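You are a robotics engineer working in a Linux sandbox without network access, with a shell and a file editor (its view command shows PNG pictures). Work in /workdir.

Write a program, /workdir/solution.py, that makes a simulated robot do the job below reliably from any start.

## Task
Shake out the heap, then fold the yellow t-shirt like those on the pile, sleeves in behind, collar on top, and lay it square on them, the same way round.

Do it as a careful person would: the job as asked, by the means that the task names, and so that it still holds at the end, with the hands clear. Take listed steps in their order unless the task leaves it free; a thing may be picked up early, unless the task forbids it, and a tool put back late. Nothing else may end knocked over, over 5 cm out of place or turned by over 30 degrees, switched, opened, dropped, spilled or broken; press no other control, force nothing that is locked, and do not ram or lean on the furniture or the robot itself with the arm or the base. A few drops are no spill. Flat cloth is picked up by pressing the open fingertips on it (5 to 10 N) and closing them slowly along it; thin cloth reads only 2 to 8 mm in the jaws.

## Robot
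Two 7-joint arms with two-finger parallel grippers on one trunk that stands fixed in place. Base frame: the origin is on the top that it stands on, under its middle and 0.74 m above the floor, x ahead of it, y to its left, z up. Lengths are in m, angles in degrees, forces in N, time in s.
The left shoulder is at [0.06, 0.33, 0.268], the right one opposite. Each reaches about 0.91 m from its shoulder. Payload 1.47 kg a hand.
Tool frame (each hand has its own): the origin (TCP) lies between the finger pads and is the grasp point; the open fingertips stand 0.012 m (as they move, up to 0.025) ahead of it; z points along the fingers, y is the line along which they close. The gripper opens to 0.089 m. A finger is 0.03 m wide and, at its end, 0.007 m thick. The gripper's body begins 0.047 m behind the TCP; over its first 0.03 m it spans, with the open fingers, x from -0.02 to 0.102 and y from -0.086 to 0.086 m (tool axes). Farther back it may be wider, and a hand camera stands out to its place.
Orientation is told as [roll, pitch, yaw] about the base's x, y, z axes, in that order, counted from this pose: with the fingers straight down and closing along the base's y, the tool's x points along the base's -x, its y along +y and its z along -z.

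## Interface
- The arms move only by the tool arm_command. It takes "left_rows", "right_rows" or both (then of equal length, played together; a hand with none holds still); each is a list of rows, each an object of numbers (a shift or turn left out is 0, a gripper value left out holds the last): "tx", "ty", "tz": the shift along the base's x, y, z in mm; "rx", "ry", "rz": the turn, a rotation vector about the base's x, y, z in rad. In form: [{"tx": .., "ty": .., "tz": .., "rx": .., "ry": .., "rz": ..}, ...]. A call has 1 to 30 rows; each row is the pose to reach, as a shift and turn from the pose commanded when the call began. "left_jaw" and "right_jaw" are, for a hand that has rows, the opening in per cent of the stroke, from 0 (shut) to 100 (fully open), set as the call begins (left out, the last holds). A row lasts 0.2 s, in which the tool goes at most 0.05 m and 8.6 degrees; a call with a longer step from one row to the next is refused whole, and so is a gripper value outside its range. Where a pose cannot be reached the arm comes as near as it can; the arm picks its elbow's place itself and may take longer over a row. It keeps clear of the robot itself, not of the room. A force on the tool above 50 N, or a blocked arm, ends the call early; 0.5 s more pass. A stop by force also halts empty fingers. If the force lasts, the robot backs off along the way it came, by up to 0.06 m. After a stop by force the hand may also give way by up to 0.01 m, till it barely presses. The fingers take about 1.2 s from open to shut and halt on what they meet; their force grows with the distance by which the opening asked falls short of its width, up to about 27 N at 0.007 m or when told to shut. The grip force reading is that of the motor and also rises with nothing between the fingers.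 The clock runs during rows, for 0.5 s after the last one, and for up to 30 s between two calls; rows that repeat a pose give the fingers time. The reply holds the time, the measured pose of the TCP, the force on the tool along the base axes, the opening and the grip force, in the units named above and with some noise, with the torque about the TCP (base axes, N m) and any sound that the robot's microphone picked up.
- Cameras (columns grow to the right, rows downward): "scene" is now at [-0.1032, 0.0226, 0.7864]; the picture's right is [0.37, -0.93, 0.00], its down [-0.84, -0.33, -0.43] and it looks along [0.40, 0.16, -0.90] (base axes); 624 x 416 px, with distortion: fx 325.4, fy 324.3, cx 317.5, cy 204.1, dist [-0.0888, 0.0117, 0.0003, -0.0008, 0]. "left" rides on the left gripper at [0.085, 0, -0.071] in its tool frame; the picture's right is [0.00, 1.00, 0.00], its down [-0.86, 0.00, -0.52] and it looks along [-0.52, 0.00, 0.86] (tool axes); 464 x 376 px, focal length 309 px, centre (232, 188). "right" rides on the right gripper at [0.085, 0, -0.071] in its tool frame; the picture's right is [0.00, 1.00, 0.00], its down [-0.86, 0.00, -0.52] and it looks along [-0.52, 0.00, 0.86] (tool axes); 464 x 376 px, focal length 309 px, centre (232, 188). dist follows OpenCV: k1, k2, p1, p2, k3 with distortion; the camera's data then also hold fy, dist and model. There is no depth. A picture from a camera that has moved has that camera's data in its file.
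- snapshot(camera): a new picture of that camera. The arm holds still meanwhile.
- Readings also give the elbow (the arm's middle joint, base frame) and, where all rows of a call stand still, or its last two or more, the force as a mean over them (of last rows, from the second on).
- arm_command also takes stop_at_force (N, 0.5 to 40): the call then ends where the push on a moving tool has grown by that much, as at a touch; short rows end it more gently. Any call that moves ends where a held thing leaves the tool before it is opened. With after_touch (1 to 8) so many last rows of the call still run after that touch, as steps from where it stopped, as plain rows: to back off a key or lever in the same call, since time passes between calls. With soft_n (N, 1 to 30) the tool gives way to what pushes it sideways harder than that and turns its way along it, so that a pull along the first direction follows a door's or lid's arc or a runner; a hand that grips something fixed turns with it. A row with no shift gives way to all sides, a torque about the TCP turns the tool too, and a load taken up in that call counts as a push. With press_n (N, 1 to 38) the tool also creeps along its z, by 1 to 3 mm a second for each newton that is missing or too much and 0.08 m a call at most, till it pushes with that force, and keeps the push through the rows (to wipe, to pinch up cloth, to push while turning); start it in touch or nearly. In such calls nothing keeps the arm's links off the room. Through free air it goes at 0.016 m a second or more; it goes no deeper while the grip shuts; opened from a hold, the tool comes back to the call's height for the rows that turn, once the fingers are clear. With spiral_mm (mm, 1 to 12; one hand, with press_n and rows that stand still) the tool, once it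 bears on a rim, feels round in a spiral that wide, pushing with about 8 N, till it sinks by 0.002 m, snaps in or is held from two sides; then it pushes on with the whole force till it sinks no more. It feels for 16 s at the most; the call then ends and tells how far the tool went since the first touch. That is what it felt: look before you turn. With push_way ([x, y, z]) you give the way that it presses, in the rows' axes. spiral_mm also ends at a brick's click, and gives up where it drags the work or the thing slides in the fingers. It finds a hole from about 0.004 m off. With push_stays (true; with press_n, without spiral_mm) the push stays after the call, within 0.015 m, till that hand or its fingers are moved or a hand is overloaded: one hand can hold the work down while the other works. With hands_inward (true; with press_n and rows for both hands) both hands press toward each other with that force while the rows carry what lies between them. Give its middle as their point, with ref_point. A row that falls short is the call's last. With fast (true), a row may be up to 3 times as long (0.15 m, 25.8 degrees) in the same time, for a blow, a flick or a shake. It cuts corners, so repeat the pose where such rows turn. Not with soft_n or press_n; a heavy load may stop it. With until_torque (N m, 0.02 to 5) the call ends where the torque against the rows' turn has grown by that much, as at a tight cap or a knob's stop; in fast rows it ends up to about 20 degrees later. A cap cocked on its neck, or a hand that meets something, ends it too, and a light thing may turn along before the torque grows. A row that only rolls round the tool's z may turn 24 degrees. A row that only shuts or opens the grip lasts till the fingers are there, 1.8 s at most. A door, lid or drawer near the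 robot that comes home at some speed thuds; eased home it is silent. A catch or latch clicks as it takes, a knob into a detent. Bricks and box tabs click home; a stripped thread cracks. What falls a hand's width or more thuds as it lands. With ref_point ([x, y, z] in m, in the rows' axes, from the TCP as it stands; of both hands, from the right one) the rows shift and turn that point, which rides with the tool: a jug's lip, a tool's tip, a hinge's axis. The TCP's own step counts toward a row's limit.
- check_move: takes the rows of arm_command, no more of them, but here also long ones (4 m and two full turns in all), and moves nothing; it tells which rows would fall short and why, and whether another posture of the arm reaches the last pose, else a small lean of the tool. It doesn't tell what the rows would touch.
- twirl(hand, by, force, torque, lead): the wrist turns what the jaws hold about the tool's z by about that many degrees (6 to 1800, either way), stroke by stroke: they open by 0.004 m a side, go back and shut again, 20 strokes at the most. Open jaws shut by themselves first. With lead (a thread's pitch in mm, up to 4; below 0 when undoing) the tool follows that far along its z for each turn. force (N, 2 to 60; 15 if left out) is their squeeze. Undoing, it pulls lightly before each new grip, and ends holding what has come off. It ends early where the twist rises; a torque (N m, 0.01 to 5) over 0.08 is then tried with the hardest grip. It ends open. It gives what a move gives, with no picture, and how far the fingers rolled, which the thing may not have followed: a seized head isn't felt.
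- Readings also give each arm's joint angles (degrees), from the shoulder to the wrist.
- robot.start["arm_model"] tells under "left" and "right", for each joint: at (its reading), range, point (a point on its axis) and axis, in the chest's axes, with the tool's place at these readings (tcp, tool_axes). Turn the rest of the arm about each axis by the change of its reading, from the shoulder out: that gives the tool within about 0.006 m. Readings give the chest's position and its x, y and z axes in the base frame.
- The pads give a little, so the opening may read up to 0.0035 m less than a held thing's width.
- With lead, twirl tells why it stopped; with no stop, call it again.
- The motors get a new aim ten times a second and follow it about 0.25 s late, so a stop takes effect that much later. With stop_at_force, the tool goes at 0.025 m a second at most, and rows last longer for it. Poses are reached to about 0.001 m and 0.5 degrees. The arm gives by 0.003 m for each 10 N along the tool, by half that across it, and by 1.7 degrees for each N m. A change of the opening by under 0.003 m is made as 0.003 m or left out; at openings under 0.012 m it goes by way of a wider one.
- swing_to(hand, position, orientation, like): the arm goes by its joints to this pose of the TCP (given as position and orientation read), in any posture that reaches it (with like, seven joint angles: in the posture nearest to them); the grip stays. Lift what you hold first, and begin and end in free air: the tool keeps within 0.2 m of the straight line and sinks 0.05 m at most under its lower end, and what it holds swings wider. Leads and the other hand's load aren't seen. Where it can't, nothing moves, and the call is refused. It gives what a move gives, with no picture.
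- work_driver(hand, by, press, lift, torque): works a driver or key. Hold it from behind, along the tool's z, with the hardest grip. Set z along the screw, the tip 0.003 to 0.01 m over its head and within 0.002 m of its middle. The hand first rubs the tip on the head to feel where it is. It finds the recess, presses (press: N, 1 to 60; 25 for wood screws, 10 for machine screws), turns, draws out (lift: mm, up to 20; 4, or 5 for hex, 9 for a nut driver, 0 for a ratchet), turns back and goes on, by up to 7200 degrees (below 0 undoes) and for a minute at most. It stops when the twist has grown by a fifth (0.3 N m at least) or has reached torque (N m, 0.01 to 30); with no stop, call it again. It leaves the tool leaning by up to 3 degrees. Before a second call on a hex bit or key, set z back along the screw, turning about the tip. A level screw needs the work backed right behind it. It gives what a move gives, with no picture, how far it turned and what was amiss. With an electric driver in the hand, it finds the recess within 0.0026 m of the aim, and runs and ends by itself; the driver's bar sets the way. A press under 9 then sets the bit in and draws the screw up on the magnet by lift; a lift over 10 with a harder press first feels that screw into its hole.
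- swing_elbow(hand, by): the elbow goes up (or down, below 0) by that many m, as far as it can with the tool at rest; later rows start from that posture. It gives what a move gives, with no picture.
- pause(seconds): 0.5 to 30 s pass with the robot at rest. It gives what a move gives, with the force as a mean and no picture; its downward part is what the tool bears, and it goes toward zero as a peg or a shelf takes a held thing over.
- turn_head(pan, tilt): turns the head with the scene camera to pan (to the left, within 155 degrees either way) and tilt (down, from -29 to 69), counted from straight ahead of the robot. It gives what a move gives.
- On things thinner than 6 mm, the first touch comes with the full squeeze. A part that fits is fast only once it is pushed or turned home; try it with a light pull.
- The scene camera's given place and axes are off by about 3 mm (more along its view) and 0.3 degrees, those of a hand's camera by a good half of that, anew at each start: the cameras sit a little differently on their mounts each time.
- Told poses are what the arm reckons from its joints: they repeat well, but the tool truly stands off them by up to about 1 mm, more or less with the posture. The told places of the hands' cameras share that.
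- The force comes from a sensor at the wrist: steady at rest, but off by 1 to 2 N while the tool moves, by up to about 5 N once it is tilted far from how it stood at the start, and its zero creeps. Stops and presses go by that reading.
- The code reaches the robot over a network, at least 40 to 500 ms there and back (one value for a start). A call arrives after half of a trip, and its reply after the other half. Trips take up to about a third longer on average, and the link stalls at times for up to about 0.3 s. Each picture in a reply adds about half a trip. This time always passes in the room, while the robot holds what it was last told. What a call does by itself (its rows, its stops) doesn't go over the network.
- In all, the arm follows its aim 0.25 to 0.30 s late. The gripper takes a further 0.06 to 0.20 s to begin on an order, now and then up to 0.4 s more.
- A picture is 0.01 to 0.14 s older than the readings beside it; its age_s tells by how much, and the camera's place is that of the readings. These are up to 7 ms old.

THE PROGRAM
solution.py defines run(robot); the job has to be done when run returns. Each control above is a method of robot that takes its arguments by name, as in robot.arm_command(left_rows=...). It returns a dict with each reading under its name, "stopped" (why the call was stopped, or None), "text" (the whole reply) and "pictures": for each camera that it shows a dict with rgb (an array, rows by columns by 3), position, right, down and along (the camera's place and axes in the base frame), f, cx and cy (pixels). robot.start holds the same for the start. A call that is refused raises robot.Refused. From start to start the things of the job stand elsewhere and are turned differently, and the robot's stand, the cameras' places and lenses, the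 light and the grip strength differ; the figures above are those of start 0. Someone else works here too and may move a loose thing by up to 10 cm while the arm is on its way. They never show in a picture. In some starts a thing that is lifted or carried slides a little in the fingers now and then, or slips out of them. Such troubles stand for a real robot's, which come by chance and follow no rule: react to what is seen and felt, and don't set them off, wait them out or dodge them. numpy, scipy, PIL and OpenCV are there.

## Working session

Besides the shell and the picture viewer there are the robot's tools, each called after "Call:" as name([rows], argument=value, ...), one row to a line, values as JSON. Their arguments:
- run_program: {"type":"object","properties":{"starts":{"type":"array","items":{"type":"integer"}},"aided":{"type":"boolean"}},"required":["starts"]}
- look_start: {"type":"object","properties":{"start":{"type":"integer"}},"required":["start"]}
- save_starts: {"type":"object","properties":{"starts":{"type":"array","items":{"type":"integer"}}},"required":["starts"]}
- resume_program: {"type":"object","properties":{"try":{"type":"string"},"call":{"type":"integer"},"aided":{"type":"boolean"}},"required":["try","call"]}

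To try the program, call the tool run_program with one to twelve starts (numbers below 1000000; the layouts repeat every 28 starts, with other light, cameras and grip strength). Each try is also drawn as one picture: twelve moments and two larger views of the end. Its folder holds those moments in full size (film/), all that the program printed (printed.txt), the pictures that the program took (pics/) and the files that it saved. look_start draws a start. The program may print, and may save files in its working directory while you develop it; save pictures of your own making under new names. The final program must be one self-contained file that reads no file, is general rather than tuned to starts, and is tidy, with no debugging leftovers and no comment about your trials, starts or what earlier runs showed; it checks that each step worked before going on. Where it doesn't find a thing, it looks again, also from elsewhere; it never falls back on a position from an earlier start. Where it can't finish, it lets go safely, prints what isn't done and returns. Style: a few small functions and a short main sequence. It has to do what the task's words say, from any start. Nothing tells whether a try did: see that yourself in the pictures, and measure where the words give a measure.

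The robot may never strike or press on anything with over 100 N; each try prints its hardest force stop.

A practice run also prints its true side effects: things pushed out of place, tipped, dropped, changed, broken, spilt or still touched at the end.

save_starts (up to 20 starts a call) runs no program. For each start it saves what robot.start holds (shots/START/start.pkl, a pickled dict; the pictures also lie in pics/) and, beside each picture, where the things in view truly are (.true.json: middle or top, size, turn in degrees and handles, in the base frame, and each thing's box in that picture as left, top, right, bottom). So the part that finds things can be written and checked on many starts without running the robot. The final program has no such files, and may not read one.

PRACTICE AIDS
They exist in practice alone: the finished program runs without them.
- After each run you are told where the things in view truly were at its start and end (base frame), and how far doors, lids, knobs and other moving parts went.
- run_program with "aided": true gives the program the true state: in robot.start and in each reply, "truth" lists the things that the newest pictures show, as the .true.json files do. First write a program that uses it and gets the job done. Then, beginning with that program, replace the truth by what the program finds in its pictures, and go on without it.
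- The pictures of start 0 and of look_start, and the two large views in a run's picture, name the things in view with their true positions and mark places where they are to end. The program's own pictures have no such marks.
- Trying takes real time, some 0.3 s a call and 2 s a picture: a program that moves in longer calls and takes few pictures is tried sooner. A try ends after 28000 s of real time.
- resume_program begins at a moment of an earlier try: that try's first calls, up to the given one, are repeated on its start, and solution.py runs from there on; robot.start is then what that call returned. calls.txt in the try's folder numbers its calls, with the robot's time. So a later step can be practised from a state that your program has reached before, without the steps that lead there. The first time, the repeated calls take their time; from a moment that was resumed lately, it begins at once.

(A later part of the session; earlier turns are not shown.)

View /workdir/tmp/a.png

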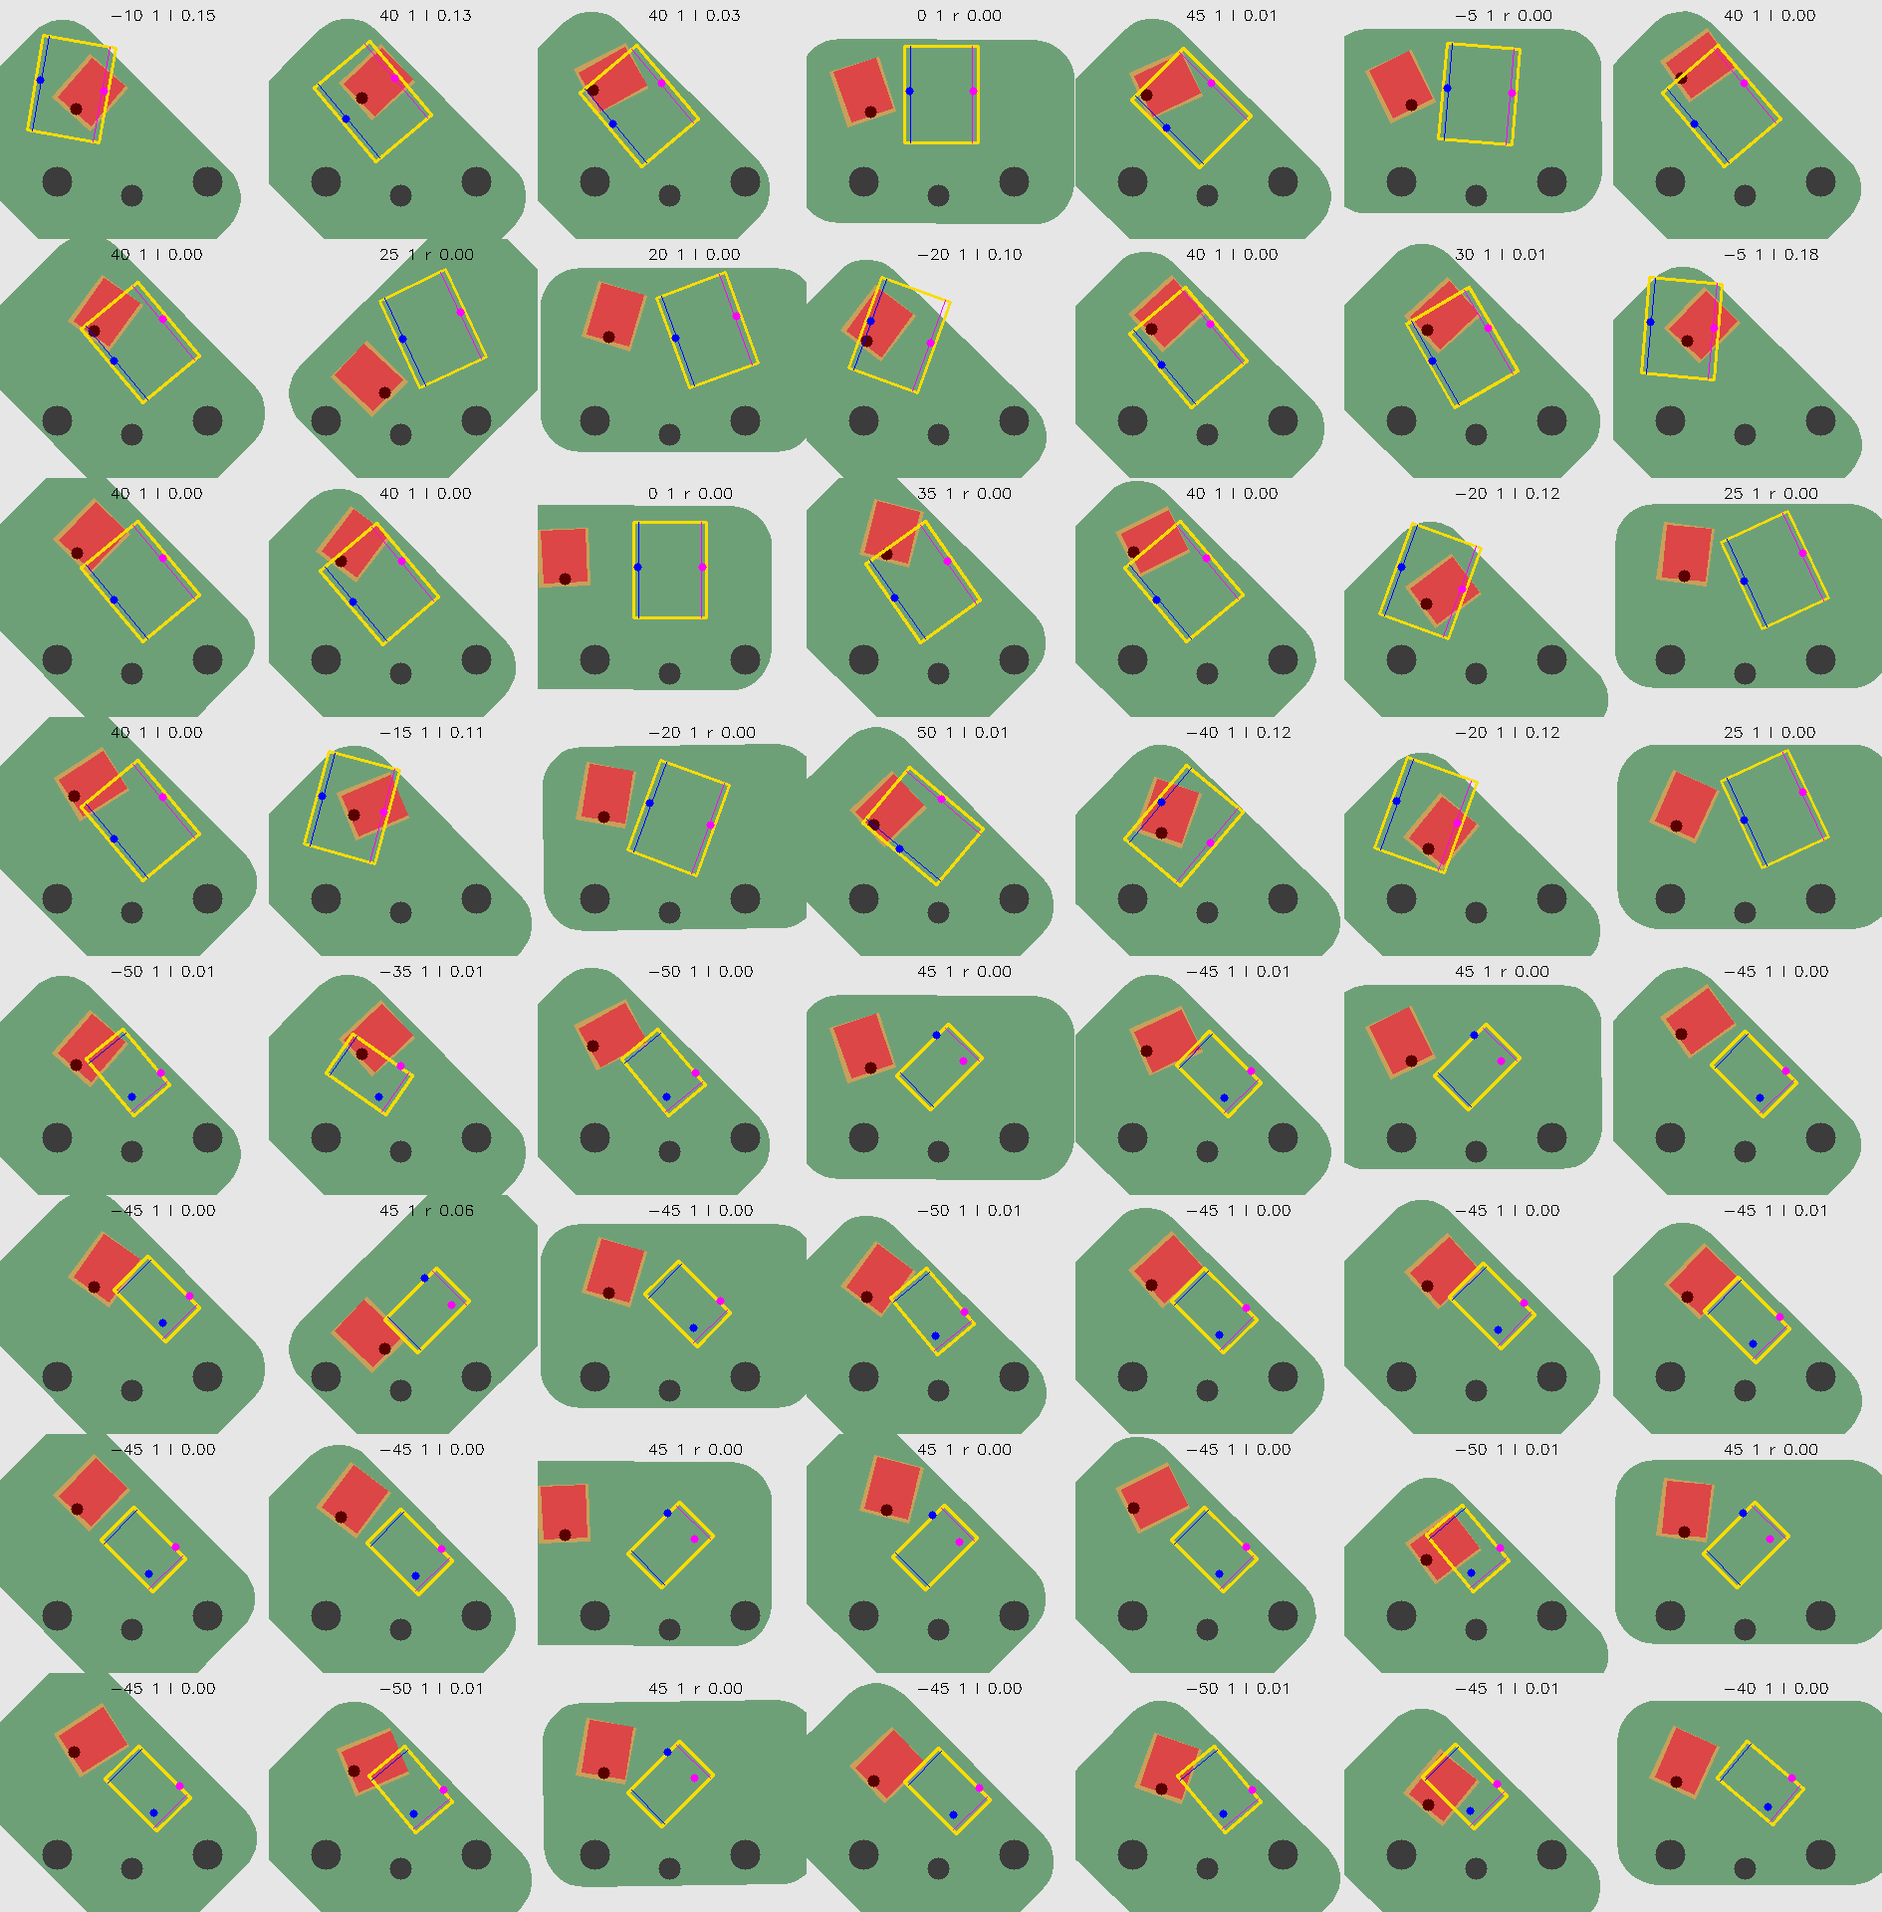

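```bash
cd /workdir; ls; ls src runs; wc -l src/*; cat src/a_base.py src/b_arms.py
```

```text
pics
runs
shots
solution.py
src
start0
tmp
runs:
003_start1
004_start20
005_start20
006_start20
006_start23
006_start27
006_start3
007_start20
007_start23
007_start27
007_start3
008_start20
008_start23
008_start27
008_start3
009_start20
009_start27
009_start37
009_start48
009_start55
009_start9
010_start20
010_start27
010_start37
010_start48
010_start55
010_start9
011_start20
011_start23
011_start26
011_start27
011_start3
011_start9

src:
a_base.py
b_arms.py
c_see.py
d_steps.py
exp.py
harness.py
  100 src/a_base.py
  161 src/b_arms.py
  178 src/c_see.py
  250 src/d_steps.py
   35 src/exp.py
   56 src/harness.py
  780 total
"""Shake out a t-shirt, fold it like those on the pile and lay it square on them.

Every step is one two-handed hold: pinch the cloth at two spots, let it hang, lay it down.
Held by its corners the shirt is spread face up; held across its middle it falls in half;
held along one side crease that side drops behind, and the other side is turned under as the
shirt is laid on the pile.

Lengths are in m and angles in degrees. A pose on the table is (x, y, angle); points given
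in a pose's frame are (along, across). A chart is an array over GRID, seen from above.
"""
import cv2
import numpy as np
from scipy.spatial.transform import Rotation

HANDS = ("left", "right")
SIDE = {"left": 1, "right": -1}
SHOULDER = {hand: np.array([0.06, 0.33 * SIDE[hand], 0.268]) for hand in HANDS}
TIP = 0.024                     # fingertips ahead of the TCP
CAMERA = np.array([0.085, 0, -0.071 - TIP])     # hand camera from the fingertips, tool axes
CAMERA_TILT = 31
HOVER = 0.16                    # fingertip height that clears everything on the table
OPENING = 50                    # per cent of the stroke, for a pinch
RIDGE = 0.022                   # cloth that a pinch draws up from either side

LENGTH, WIDTH, AREA = 0.44, 0.32, 0.148         # the shirt, spread flat
PILE_LENGTH, PILE_WIDTH, PILE_TOP = 0.229, 0.189, 0.05

CELL = 0.002
XS, YS = np.arange(-0.2, 0.95, CELL), np.arange(-0.65, 0.75, CELL)
GRID = np.stack(np.meshgrid(XS, YS, indexing="ij"), axis=-1)


class Setback(Exception):
    """A step did not work."""


# ---------------------------------------------------------------- geometry

def unit(angle):
    return np.array([np.cos(np.radians(angle)), np.sin(np.radians(angle))])


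def azimuth(vector):
    return float(np.degrees(np.arctan2(vector[1], vector[0])))


def wrap(angle):
    return (angle + 180) % 360 - 180


def length(vectors):
    return np.linalg.norm(vectors, axis=-1)


def axes(angle):
    return np.array([unit(angle), unit(angle + 90)])


def place(pose, points):
    """From the pose's frame to the base frame."""
    return np.asarray(points) @ axes(pose[2]) + pose[:2]


def local(pose, points):
    """From the base frame to the pose's frame."""
    return (np.asarray(points) - pose[:2]) @ axes(pose[2]).T


def lattice(along, across):
    return np.stack(np.meshgrid(along, across, indexing="ij"), axis=-1)


def at(chart, points):
    """The chart's values at these points."""
    cells = np.rint((np.asarray(points) - GRID[0, 0]) / CELL).astype(int)
    return chart[np.clip(cells[..., 0], 0, len(XS) - 1), np.clip(cells[..., 1], 0, len(YS) - 1)]


def blur(chart, sigma):
    return cv2.GaussianBlur(chart.astype(np.float32), (0, 0), sigma / CELL)


def depth_inside(mask):
    """Distance from the mask's border, negative outside."""
    inner, outer = (cv2.distanceTransform(m.astype(np.uint8), cv2.DIST_L2, 5) for m in (mask, ~mask))
    return (inner - outer) * CELL


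def cheapest_pose(terms, centre, radius, step, angles, angle_cost=lambda angle: 0):
    """The pose with the least cost, and that cost; each term is (chart, points), taken as a mean."""
    shifts = np.arange(-radius, radius + step / 2, step)
    origins = lattice(shifts, shifts).reshape(-1, 1, 2) + centre
    best, least = None, np.inf
    for angle in angles:
        cost = angle_cost(angle) + sum(at(chart, origins + np.reshape(points, (-1, 2)) @ axes(angle)).mean(axis=1)
                                       for chart, points in terms)
        if cost.min() < least:
            best, least = np.array([*origins[cost.argmin(), 0], angle]), float(cost.min())
    return best, least


# ---------------------------------------------------------------- moving

def wrist_span(hand, tip, lean):
    """How far from the shoulder the wrist has to be for this fingertip place and lean."""
    tilt = np.radians(length(lean))
    pointing = np.array([*unit(azimuth(lean)) * np.sin(tilt), -np.cos(tilt)])
    arm = tip - (TIP + 0.247) * pointing - SHOULDER[hand]
    along = arm @ pointing
    return np.hypot(along, length(arm - along * pointing) - 0.076)


def reachable_lean(hand, tip, lean):
    """The wished lean, changed as far as a very near or very far place demands."""
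    radial = (tip - SHOULDER[hand])[:2]
    outward = radial / length(radial)
    if length(radial) < 0.23:
        return lean - outward * max(0, lean @ outward + (0.23 - length(radial)) * 300)
    for share in np.linspace(0, 1, 101):
        changed = lean + (85 * outward - lean) * share
        if wrist_span(hand, tip, changed) <= 0.615:
            break
    return changed


def lean_rotation(lean):
    return Rotation.from_rotvec([lean[1], -lean[0], 0], degrees=True)


def tool_rotation(turn, lean):
    return lean_rotation(lean) * Rotation.from_euler("xz", [180, turn], degrees=True)


def tool_pose(hand, way):
    rotation = tool_rotation(way[3], reachable_lean(hand, way[:3], way[4:]))
    return way[:3] - rotation.apply([0, 0, TIP]), rotation


def wrist_turn(hand, point, turn):
    """How far the camera's side is turned from pointing away from the arm's foot."""
    return wrap(turn - azimuth(point[:2] - SHOULDER[hand][:2]))


class Arms:
    """Moves the hands along way points: fingertip x, y, z, the side that the hand's camera
    is on (an azimuth), and the lean of the fingers toward x and y."""

    TOLD_ZERO = Rotation.from_euler("y", 180, degrees=True)

    def __init__(self, robot):
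        self.robot, self.reading, self.pose, self.way = robot, robot.start, {}, {}
        self.sync(HANDS)

    def sync(self, hands):
        """Go on from where the hands truly are."""
        for hand in hands:
            position = np.array(self.reading[hand + "_position"], float)
            rotation = Rotation.from_euler("xyz", self.reading[hand + "_orientation"], degrees=True) * self.TOLD_ZERO
            pointing = rotation.apply([0, 0, 1])
            lean = unit(azimuth(pointing)) * np.degrees(np.arccos(np.clip(-pointing[2], -1, 1)))
            turn = azimuth((lean_rotation(lean).inv() * rotation).apply([1, 0, 0]))
            self.pose[hand] = position, rotation
            self.way[hand] = np.array([*position + TIP * pointing, turn, *lean])

    def holds(self, hand):
        return 0.001 < self.reading[hand + "_finger_gap"] < 0.03

    def pair(self):
        """The middle between the fingertips, the azimuth from right to left, and their distance."""
        left, right = (self.way[hand][:3] for hand in HANDS)
        return (left + right) / 2, 90 + wrap(azimuth(left - right) - 90), length((left - right)[:2])

    def rows(self, hand, ways):
        position, rotation = self.pose[hand]
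        poses = [tool_pose(hand, np.array(way, float)) for way in ways]
        steps = [[*(p - position) * 1000, *(r * rotation.inv()).as_rotvec()] for p, r in poses]
        return [dict(zip(("tx", "ty", "tz", "rx", "ry", "rz"), map(float, step))) for step in steps]

    def can_reach(self, hand, way):
        return "fall short" not in self.robot.check_move(**{hand + "_rows": self.rows(hand, [way])})["text"]

    def play(self, ways, jaw=None, **options):
        """One row for each way point."""
        for first in range(0, len(next(iter(ways.values()))), 30):
            call = dict(options)
            for hand, points in ways.items():
                call[hand + "_rows"] = self.rows(hand, points[first:first + 30])
                if jaw is not None:
                    call[hand + "_jaw"] = jaw
                self.way[hand] = np.array(points[first:first + 30][-1])
                self.pose[hand] = tool_pose(hand, self.way[hand])
            self.reading = self.robot.arm_command(**call)
            missed = max(length(self.reading[hand + "_position"] - self.pose[hand][0]) for hand in ways) > 0.012
            if missed or self.reading["stopped"] or "press_n" in options or "out of reach" in self.reading["text"]:
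                self.sync(ways)
                if "press_n" in options or ("stop_at_force" in options and self.reading["stopped"]):
                    return
                raise Setback("a move of the arms fell short")

    def move(self, paths, step=0.042, **options):
        """Straight from way point to way point, the hands in step; what a point leaves out is kept."""
        rows, last = {hand: [] for hand in paths}, {hand: self.way[hand] for hand in paths}
        shares = np.linspace(0, 1, 31)
        for points in zip(*(np.atleast_2d(path) for path in paths.values())):
            goal = {hand: np.array([*point, *last[hand][len(point):]]) for hand, point in zip(paths, points)}
            effort = np.full(30, 1e-6)
            for hand in paths:
                poses = [tool_pose(hand, last[hand] + (goal[hand] - last[hand]) * share) for share in shares]
                effort = np.maximum(effort, [max(length(p - q) / step, np.degrees((r * s.inv()).magnitude()) / 6.5)
                                             for (p, r), (q, s) in zip(poses, poses[1:])])
            total = np.r_[0, np.cumsum(effort)]
            for share in np.interp(np.linspace(0, total[-1], int(np.ceil(total[-1])) + 1)[1:], total, shares):
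                for hand in paths:
                    rows[hand].append(last[hand] + (goal[hand] - last[hand]) * share)
            last = goal
        self.play(rows, **options)

    def shift(self, hands, by, **options):
        self.move({hand: self.way[hand][:3] + by for hand in hands}, **options)

    def stay(self, hands, rows, **options):
        self.play({hand: [self.way[hand]] * rows for hand in hands}, **options)

    def carry(self, path, span=None, floor=None, **options):
        """Both hands as a pair through (x, y, z, azimuth of their line[, lean x, lean y]), above the floor chart."""
        middle, line, now = self.pair()
        paths, last = {hand: [] for hand in HANDS}, np.array([*middle, line, 0, 0])
        for point in path:
            goal = np.array([*point, 0, 0][:6], float)
            for p in np.linspace(last, goal, int(abs(goal[3] - last[3]) / 15) + 2)[1:]:
                for hand in HANDS:
                    tip = p[:2] + SIDE[hand] * unit(p[3]) * (span or now) / 2
                    height = p[2] if floor is None else max(p[2], at(floor, tip))
                    paths[hand].append([*tip, height, self.way[hand][3] + p[3] - line, *p[4:]])
            last = goal
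        self.move(paths, **options)

    def swing(self, hand, way):
        """Take an empty hand through free air to the way point, elbow up; False if there is no way."""
        position, rotation = tool_pose(hand, np.array(way, float))
        bearing = azimuth(position - SHOULDER[hand])
        like = [-SIDE[hand] * bearing, 0, 0, 100, 0, 80, SIDE[hand] * wrist_turn(hand, position, way[3])]
        orientation = (rotation * self.TOLD_ZERO).as_euler("xyz", degrees=True)
        try:
            self.reading = self.robot.swing_to(hand=hand, position=position.tolist(),
                                               orientation=orientation.tolist(), like=list(map(float, like)))
        except self.robot.Refused:
            return False
        self.sync([hand])
        return length(self.pose[hand][0] - position) < 0.01

    def park(self, hands=HANDS):
        """Out of the scene camera's view of the table, with open fingers."""
        for hand in hands:
            rest = np.array([0.18, 0.68 * SIDE[hand], 0.3])
            if length(self.way[hand][:3] - rest) > 0.02:
                self.swing(hand, [*rest, 70 * SIDE[hand], 0, 0])

    def picture(self, camera):
        return self.robot.snapshot(camera=camera)["pictures"][camera]
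```

```bash
cd /workdir; cat src/c_see.py
```

```text
# ---------------------------------------------------------------- seeing

def outline(*half):
    """A closed outline, symmetric about its frame's first axis, from one half of its corners."""
    return [*half, *[(along, -across) for along, across in reversed(half)], half[0]]


PILE_OUTLINE = [outline((-0.106, 0.08), (-0.09, 0.087), (0.088, 0.09), (0.111, 0.05), (0.102, 0.02))]
SHOULDERS = [(-0.05, 0.137), (0, 0.053), (-0.013, 0), (0, -0.053), (-0.05, -0.137)]
HEM_OUTLINE = [[(0.13, -WIDTH / 2), (0, -WIDTH / 2), (0, WIDTH / 2), (0.13, WIDTH / 2)]]
FLAT_OUTLINE = [np.add(SHOULDERS, (LENGTH / 2, 0)),
                [(0, -WIDTH / 2), (0.01 - LENGTH / 2, -WIDTH / 2), (0.01 - LENGTH / 2, WIDTH / 2), (0, WIDTH / 2)]]


def from_above(picture, heights, points=GRID):
    """The picture's colours at these points of a surface; black where it doesn't show them."""
    rays = np.dstack([points, np.broadcast_to(heights, points.shape[:2])]) - picture["position"]
    ahead = np.maximum(rays @ picture["along"], 1e-3)
    x, y = rays @ picture["right"] / ahead, rays @ picture["down"] / ahead
    k1, k2, p1, p2, k3 = picture.get("dist", np.zeros(5))
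    r = np.minimum(x * x + y * y, 3)
    radial = 1 + k1 * r + k2 * r ** 2 + k3 * r ** 3
    column = picture["cx"] + picture["f"] * (x * radial + 2 * p1 * x * y + p2 * (r + 2 * x * x))
    row = picture["cy"] + picture.get("fy", picture["f"]) * (y * radial + p1 * (r + 2 * y * y) + 2 * p2 * x * y)
    return cv2.remap(picture["rgb"].astype(np.float32), column.astype(np.float32), row.astype(np.float32),
                     cv2.INTER_LINEAR)


def tidy(mask):
    disc = cv2.getStructuringElement(cv2.MORPH_ELLIPSE, (5, 5))
    closed = cv2.morphologyEx(cv2.morphologyEx(mask.astype(np.uint8), cv2.MORPH_OPEN, disc), cv2.MORPH_CLOSE, disc)
    return closed > 0


def contour_of(mask):
    """The outer border of the mask's largest piece, as cells."""
    contours = cv2.findContours(mask.astype(np.uint8), cv2.RETR_EXTERNAL, cv2.CHAIN_APPROX_NONE)[0]
    return max(contours, key=cv2.contourArea) if contours else np.zeros((1, 1, 2), np.int32)


def filled(contour):
    return cv2.fillPoly(np.zeros(GRID.shape[:2], np.uint8), [contour], 1) > 0


def centre_of(mask):
    return GRID[mask].mean(axis=0)


def area_of(mask):
    return mask.sum() * CELL ** 2


def is_green(view):
    red, green, blue = np.moveaxis(view, -1, 0)
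    return tidy((green > 1.12 * red) & (green > 1.05 * blue) & (green > 30))


def is_red(view):
    red, green, blue = np.moveaxis(view, -1, 0)
    return tidy((green < 0.6 * red) & (green - blue < 0.3 * (red - blue)) & (blue < 0.65 * red) & (red > 60))


def is_yellow(view, region):
    """The shirt's colour, told from the duller, browner board by the yellowest cloth in the region."""
    red, green, blue = np.moveaxis(view + 1, -1, 0)
    hue = (green - blue) / np.maximum(red - blue, 1)
    rough = region & (blue < 0.5 * red) & (hue > 0.55) & (hue < 1.0) & (red > 35)
    if not rough.any():
        return rough
    purity = hue - 0.5 * blue / red
    return tidy(rough & (purity > np.percentile(purity[rough], 60) - 0.11))


def is_shown(view):
    """Neither outside the picture nor behind the black fingers."""
    return cv2.erode((view.max(axis=-1) > 45).astype(np.uint8), np.ones((5, 5))) > 0


def fit_outline(mask, lines, centre, radius, angles, known=True):
    """The pose at which the mask's border best follows the lines (drawn clockwise), and the share that does."""
    inner, outer = [], []
    for line in lines:
        for start, end in zip(np.array(line), np.array(line[1:])):
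            inward = unit(azimuth(end - start) - 90)
            for point in np.linspace(start, end, int(length(end - start) / 0.015) + 3)[1:-1]:
                inner += [point + inward * gap for gap in (0.004, 0.012, 0.025)]
                outer += [point - inward * gap for gap in (0.004, 0.012, 0.025)]
    chart = blur(np.where(known, mask - 0.5, 0), 0.003)
    terms = [(-chart, inner), (chart, outer)]
    pose, _ = cheapest_pose(terms, centre, radius, 0.008, angles)
    pose, cost = cheapest_pose(terms, pose[:2], 0.008, 0.001, pose[2] + np.arange(-4, 4.1, 0.5))
    return pose, -cost


def close_picture(arms, spot, height):
    """A hand camera's picture from straight above the spot, or None if no hand gets there."""
    for hand in sorted(HANDS, key=lambda hand: abs(length(spot - SHOULDER[hand][:2]) - 0.45)):
        bearing = azimuth(spot - SHOULDER[hand][:2])
        for turn in bearing + np.array([0, -40, 40]):
            lean = unit(turn) * CAMERA_TILT
            tip = np.array([*spot - unit(turn) * 0.07 * height, height]) - tool_rotation(turn, lean).apply(CAMERA)
            if arms.swing(hand, [*tip, turn, *lean]):
                if arms.reading[hand + "_finger_gap"] < 0.085:
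                    arms.stay([hand], 1, jaw=100)
                picture = arms.picture(hand)
                arms.park([hand])
                return picture
    return None


class Site:
    """The table and the pile, and what it costs to lay cloth, hold a hand or pinch at each place."""

    def __init__(self, arms):
        self.arms = arms
        arms.park()
        for pan, tilt in ((10, 64), (35, 55), (-25, 55)):
            arms.robot.turn_head(pan=pan, tilt=tilt)
            scene = arms.picture("scene")
            green = is_green(from_above(scene, 0))
            self.table = filled(cv2.convexHull(contour_of(green)))
            if self.find_pile(scene):
                return
        raise Setback("the pile was not found")

    def pile_in(self, picture):
        view = from_above(picture, PILE_TOP - 0.005)
        red = filled(contour_of(is_red(view) & self.table))
        if area_of(red) < 0.02:
            return None
        pose, match = fit_outline(red, PILE_OUTLINE, centre_of(red), 0.024, np.arange(0, 360, 4))
        return pose if match > 0.7 else None

    def find_pile(self, scene):
        """Fix the pile's pose, whose angle points to the collars, from a scene picture and a close one."""
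        rough = self.pile_in(scene)
        if rough is None:
            return False
        close = close_picture(self.arms, rough[:2], 0.42)
        exact = self.pile_in(close) if close else None
        self.pile = rough if exact is None else exact
        self.draw_charts()
        return True

    def draw_charts(self):
        on_pile = (np.abs(local(self.pile, GRID)) < (PILE_LENGTH / 2, PILE_WIDTH / 2)).all(axis=-1)
        self.from_pile, self.from_edge = -depth_inside(on_pile), depth_inside(self.table)
        self.drape = PILE_TOP * np.clip(1 - self.from_pile / 0.05, 0, 1)
        self.floor = 0.01 + (PILE_TOP + 0.005) * np.clip(1 - (self.from_pile - 0.035) / 0.03, 0, 1)
        from_post = length(GRID - (0.01, 0))
        from_foot = {hand: length(GRID - SHOULDER[hand][:2]) for hand in HANDS}
        on_robot = (from_post < 0.08) | (np.minimum(*from_foot.values()) < 0.085)
        self.cloth_cost = blur(1.0 * (self.from_pile < 0.02) + 3.0 * ~self.table + 10.0 * on_robot, 0.01)
        self.awkward = ((self.from_pile > -0.025) & (self.from_pile < 0.035)) | (self.from_edge < 0.02)
        ground = blur(self.awkward + 0.1 * on_pile, 0.012)
        self.hand_cost, self.pinch_cost = {}, {}
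        for hand, other in zip(HANDS, reversed(HANDS)):
            cramped = (np.maximum(0.27 - from_foot[hand], 0) + np.maximum(0.28 - from_foot[other], 0)
                       + np.maximum(0.185 - from_post, 0))
            self.hand_cost[hand] = (cramped / 0.08) ** 2 + (np.maximum(from_foot[hand] - 0.55, 0) / 0.35) ** 2
            self.pinch_cost[hand] = ground + 2 * self.hand_cost[hand]

    def look(self):
        """Where the shirt lies, as a mask, and the picture that shows it best."""
        self.arms.park()
        near_table = self.from_edge > -0.02
        picture = self.arms.picture("scene")
        shirt = filled(contour_of(is_yellow(from_above(picture, self.drape + 0.005), near_table)))
        if area_of(shirt) < 0.005:
            raise Setback("the shirt is not to be seen on the table")
        close = close_picture(self.arms, centre_of(shirt), 0.45 if area_of(shirt) < 0.06 else 0.54)
        if close:
            view = from_above(close, self.drape + 0.005)
            around = depth_inside(shirt) > -0.04
            shirt = filled(contour_of(np.where(is_shown(view), is_yellow(view, around), shirt)))
        return shirt, close or picture
```

```bash
cd /workdir; cat src/d_steps.py
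```

```text
# ---------------------------------------------------------------- holding and laying

PINCH_FORCE = 8
END_LEAN = 35
STROKE = 0.0


def plan_lay(site, span, hang, senses, next_pinches, next_cost=lambda angle, sense: 0):
    """Where to lay cloth that hangs from the hands: the pose at which they end, facing away from the
    robot, and the sense in which they get there. next_pinches(sense) gives each hand's next spot."""
    plans = []
    for sense in senses:
        terms = [(site.cloth_cost, lattice(-sense * np.linspace(0, hang, 7), np.linspace(-0.19, 0.19, 7)))]
        for hand, spot in next_pinches(sense).items():
            terms.append((site.pinch_cost[hand], spot))
            terms.append((site.hand_cost[hand], lattice(-sense * np.linspace(0, hang, 4), [SIDE[hand] * span / 2])))
        pose, cost = cheapest_pose(terms, (0.4, 0.0), 0.36, 0.01, np.arange(-70, 71, 5),
                                   lambda angle: 0.15 * (angle / 60) ** 4 + next_cost(angle, sense))
        plans.append((cost, pose, sense))
    return min(plans, key=lambda plan: plan[0])[1:]


def hover_over(arms, hand, pinch, turning, ends):
    """Bring a hand above its pinch, with the camera on the side that leaves the wrist room to turn."""
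    def strain(turn):
        start, bearing = wrist_turn(hand, pinch, turn), azimuth(pinch[:2] - SHOULDER[hand][:2])
        return max(abs(start), *(abs(start + turning - azimuth(end - SHOULDER[hand][:2]) + bearing) for end in ends))

    for turn in sorted(pinch[2] + np.array([90, -90]), key=strain):
        if (strain(turn) < 175 and arms.swing(hand, [*pinch[:2], HOVER, turn, 0, 0])
                and arms.can_reach(hand, [*pinch[:2], 0.005, turn, 0, 0])):
            return
    raise Setback(f"the {hand} hand cannot get to the cloth")


def press_and_close(arms, site, spots):
    """Press the open fingertips on the cloth and close them along it."""
    from_pile = np.array([at(site.from_pile, spot) for spot in spots.values()])
    arms.move({hand: [*spot, at(site.floor, spot) + 0.008] for hand, spot in spots.items()}, jaw=OPENING)
    beside_pile = ((from_pile > -0.02) & (from_pile < 0.06)).any()
    arms.stay(spots, 22 if beside_pile else 7, press_n=PINCH_FORCE)
    arms.stay(spots, 4, jaw=0, press_n=PINCH_FORCE)


def take(arms, site, shirt, pinches, line, ends):
    """Pinch the cloth with both hands; they will be turned to this line and pass over these ends."""
    left, right = (pinches[hand][:2] for hand in HANDS)
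    turning = line - 90 - wrap(azimuth(left - right) - 90)
    for hand in HANDS:
        offset = SIDE[hand] * unit(line) * length(left - right) / 2
        hover_over(arms, hand, pinches[hand], turning, [end + offset for end in ends])
    for hand in HANDS:
        if has_moved(site, shirt, arms.picture(hand), pinches[hand][:2]):
            raise Setback("the shirt was moved")
    spots = {hand: pinches[hand][:2] for hand in HANDS}
    for _ in range(3):
        press_and_close(arms, site, spots)
        spots = {hand: spot + 0.008 * unit(azimuth(centre_of(shirt) - spot))
                 for hand, spot in spots.items() if not arms.holds(hand)}
        if not spots:
            return
        arms.shift(spots, [0, 0, 0.04], jaw=OPENING)
    raise Setback("the fingers did not catch the cloth")


def has_moved(site, shirt, picture, spot):
    return False


def pull_taut(arms, most, force):
    """Draw the hands apart until the cloth between them pulls, then ease off."""
    middle, line, span = arms.pair()
    if all(map(arms.holds, HANDS)) and most > span:
        arms.carry([[*middle, line]], most, step=0.01, stop_at_force=force)
        middle, line, span = arms.pair()
        arms.carry([[*middle, line]], span - 0.008)


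def shake(arms):
    swing = np.array([*unit(arms.pair()[1] - 90) * 0.03, 0, 0, 0, 0])
    strokes = (1, 1, -1, -1, 1, 1, -1, -1, 0, 0, 0)
    arms.play({hand: [arms.way[hand] + stroke * swing for stroke in strokes] for hand in HANDS}, fast=True)


def lay(arms, site, pose, sense, hang, lean=0):
    """Let the lower edge touch down and draw the hands down and away from it, to end at the pose."""
    way, line = sense * unit(pose[2]), pose[2] + 90
    arms.carry([[*pose[:2] - way * (hang + 0.02), max(arms.pair()[0][2], hang + 0.03), line]])
    path = [[*pose[:2] - way * (left + 0.02), left + 0.02, line, *-way * lean * np.clip(1.3 - left / 0.12, 0, 1)]
            for left in np.linspace(hang, 0, int(hang / 0.022))]
    arms.carry([*path, [*pose[:2], 0, line, *-way * lean]], floor=site.floor, step=0.05)
    let_go(arms, way, lean)


def let_go(arms, way, lean):
    arms.stay(HANDS, 1, jaw=25)
    if STROKE:
        arms.shift(HANDS, [*way * STROKE, 0], step=0.015)
    arms.shift(HANDS, [*way * np.sin(np.radians(lean)) * 0.05, 0.04], step=0.02)
    arms.move({hand: [*arms.way[hand][:2], HOVER, arms.way[hand][3], 0, 0] for hand in HANDS}, jaw=100)


# ---------------------------------------------------------------- shaking out

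def pinch_at_corner(site, shirt, corner, line):
    """The pinch nearest to the corner that has both fingertips on cloth: x, y and the way they close."""
    fingers = lattice([-0.025, 0.025], [-0.007, 0.007])
    terms = [(np.clip(0.003 - depth_inside(shirt), 0, 1) * 8, fingers), (length(GRID - corner), [0, 0]),
             (0.1 * (np.abs(site.from_pile) < 0.008), fingers)]
    return cheapest_pose(terms, corner, 0.05, 0.002, line + np.arange(-90, 90, 15),
                         lambda angle: 0.004 * np.sin(np.radians(angle - line)) ** 2)[0]


def by_hands(site, first, second):
    """The two spots shared out between the hands, and what that costs."""
    options = []
    for left, right in ((first, second), (second, first)):
        crossed = max(abs(wrap(azimuth(left[:2] - right[:2]) - 95)) - 60, 0) / 40
        cost = at(site.pinch_cost["left"], left[:2]) + at(site.pinch_cost["right"], right[:2]) + crossed ** 2
        options.append(({"left": left, "right": right}, float(cost)))
    return min(options, key=lambda option: option[1])


def hang_by_corners(arms, site, shirt, pinches, senses):
    """Lift the shirt by two corners, shake it and lay it down again."""
    take(arms, site, shirt, pinches, 90, [np.array([0.35, 0.0])])
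    middle, line, span = arms.pair()
    stage = cheapest_pose([(site.cloth_cost + length(GRID - (0.33, 0)) * 10, [0, 0])], (0.33, 0), 0.15, 0.01, [0])[0]
    arms.carry([[*middle[:2], 0.12, line], [*stage[:2], 0.46, np.clip(line, 70, 110)]])
    pull_taut(arms, 0.6, 2.0)
    shake(arms)
    span = arms.pair()[2]
    if span < 0.37:
        hang, next_at, across = LENGTH - 0.02, LENGTH / 2 - 0.025, WIDTH / 2 - 0.02
    else:
        hang, next_at, across, senses = 0.28, 0.28, WIDTH / 2 - 0.03, (1, -1)
    pose, sense = plan_lay(site, span, hang, senses,
                           lambda sense: {hand: (-sense * next_at, SIDE[hand] * across) for hand in HANDS})
    lay(arms, site, pose, sense, hang)
    return pose, sense, span


def find_flat(site, shirt):
    """The pose of the shirt's middle, pointing to the collar, if it lies spread out."""
    pose, match = fit_outline(shirt, FLAT_OUTLINE, centre_of(shirt), 0.064, np.arange(0, 360, 4), site.table)
    return pose if match > 0.6 and area_of(shirt) > 0.72 * AREA else None


def find_hem(site, shirt):
    """The hem's two corners, if it lies straight."""
    pose, match = fit_outline(shirt, HEM_OUTLINE, centre_of(shirt), 0.28, np.arange(0, 360, 4), site.table)
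    return place(pose, [(0, -WIDTH / 2), (0, WIDTH / 2)]) if match > 0.6 else None


# ---------------------------------------------------------------- folding

COLLAR_HALF = 0.228
CREASE = PILE_WIDTH / 2 - 0.003


def extent(shirt, pose, axis, low, high):
    """From where to where the shirt reaches along one axis of the pose, within a band of the other."""
    points = local(pose, GRID[shirt])
    band = points[(points[:, 1 - axis] > low) & (points[:, 1 - axis] < high), axis]
    if not len(band):
        raise Setback("the shirt is not where it was laid")
    return band.min(), band.max()


def collar_hand(site):
    """The hand that can best hold the collar's end while the shirt is laid across the pile."""
    def cost(hand):
        line = site.pile[2] - 90 + 90 * SIDE[hand]
        ends = {h: place(site.pile, (0.085 if h == hand else -0.1, -PILE_WIDTH / 2)) for h in HANDS}
        reach = max(length(ends[h] - SHOULDER[h][:2]) for h in HANDS)
        return (wrap(line - 90) / 100) ** 4 + (max(reach - 0.7, 0) / 0.14) ** 2
    return min(HANDS, key=cost)


def middle_pinches(site, shirt, flat):
    """A pinch at each side edge on the line that parts the collar's half from the hem's."""
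    top = extent(shirt, flat, 0, -0.08, 0.08)[1]
    pinches = []
    for side in (1, -1):
        hem = extent(shirt, flat, 0, side * 0.11 - 0.01, side * 0.11 + 0.01)[0]
        along = np.linspace(top, hem, 100)
        heights = at(site.drape, place(flat, lattice(along, [side * 0.13])[:, 0]))
        walked = np.r_[0, np.cumsum(np.hypot(np.diff(along), np.diff(heights)))]
        middle = np.interp(COLLAR_HALF + (walked[-1] - LENGTH) / 3, walked, along)
        edge = extent(shirt, flat, 1, middle - 0.04, middle - 0.015)[(side + 1) // 2]
        pinches.append(np.array([*place(flat, (middle, edge - side * 0.019)), flat[2]]))
    return pinches


def fold_in_half(arms, site, shirt, flat):
    """Lift the shirt by its middle and lay it down with the collar's half on top; gives the fold's pose."""
    pinches, _ = by_hands(site, *middle_pinches(site, shirt, flat))
    line = azimuth(pinches["left"][:2] - pinches["right"][:2])
    sense = -int(np.sign(unit(line - 90) @ unit(flat[2])))
    hang, first = COLLAR_HALF - RIDGE, collar_hand(site)

    def next_pinches(sense):
        return {hand: (-sense * (hang - 0.045 if hand == first else -0.005), -sense * CREASE) for hand in HANDS}

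    def next_cost(angle, sense):
        return (wrap(angle + 90 * sense + 90 * SIDE[first] - 90) / 85) ** 6

    pose, _ = plan_lay(site, WIDTH - 0.04, hang, [sense], next_pinches, next_cost)
    take(arms, site, shirt, pinches, pose[2] + 90, [pose[:2], place(pose, (-sense * hang, 0))])
    middle, line, span = arms.pair()
    arms.carry([[*middle[:2], hang + 0.08, line]], step=0.03)
    pull_taut(arms, WIDTH, 1.5)
    lay(arms, site, pose, sense, hang, END_LEAN)
    return np.array([*place(pose, (sense * RIDGE, 0)), pose[2] + 90 + 90 * sense])


def find_half(site, shirt, laid):
    """The pose of the middle of the fold, pointing to the collar, and the length of the half."""
    lines = [[(0.04, -WIDTH / 2), (0, -WIDTH / 2), (0, WIDTH / 2), (0.04, WIDTH / 2)],
             np.add(SHOULDERS[1:-1], (COLLAR_HALF, 0))]
    pose, match = fit_outline(shirt, lines, laid[:2], 0.04, laid[2] + np.arange(-16, 17, 4), site.table)
    top = extent(shirt, pose, 0, -0.08, 0.08)[1]
    if match < 0.4 or abs(top - COLLAR_HALF) > 0.04:
        raise Setback("the shirt did not fall in half")
    return pose, top


def fold_onto_pile(arms, site, shirt, half, top):
    """Lift the half by one side crease, turn the other side under on the pile and lay the rest over it."""
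    first = collar_hand(site)
    fold = extent(shirt, half, 0, CREASE - 0.02, CREASE + 0.02)[0]
    along = {hand: top - 0.045 if hand == first else fold + 0.013 for hand in HANDS}
    pinches = {hand: np.array([*place(half, (along[hand], CREASE)), half[2] + 90]) for hand in HANDS}
    line = 90 + wrap(site.pile[2] + 90 * SIDE[first] - 180)
    offset = np.mean(list(along.values())) - (top + fold) / 2
    far, panel, hang = -PILE_WIDTH / 2, PILE_WIDTH - RIDGE, 0.34 - RIDGE

    def over(across, height, lean=0):
        return [*place(site.pile, (offset, across)), PILE_TOP + height, line, *unit(site.pile[2] - 90) * lean]

    take(arms, site, shirt, pinches, line, [np.array(over(across, 0)[:2]) for across in (far, -far)])
    middle, start_line, span = arms.pair()
    arms.carry([[*middle[:2] - unit(half[2] + 90) * 0.06, 0.2, start_line],
                [*middle[:2] - unit(half[2] + 90) * 0.08, hang + 0.09, start_line]], step=0.03)
    arms.carry([over(far + hang - panel + 0.02, hang + 0.03)])
    arms.carry([over(far, panel), over(far + panel - 0.02, 0.028, END_LEAN), over(far + panel, 0.018, END_LEAN)],
               step=0.02)
    let_go(arms, unit(site.pile[2] + 90), END_LEAN)
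```

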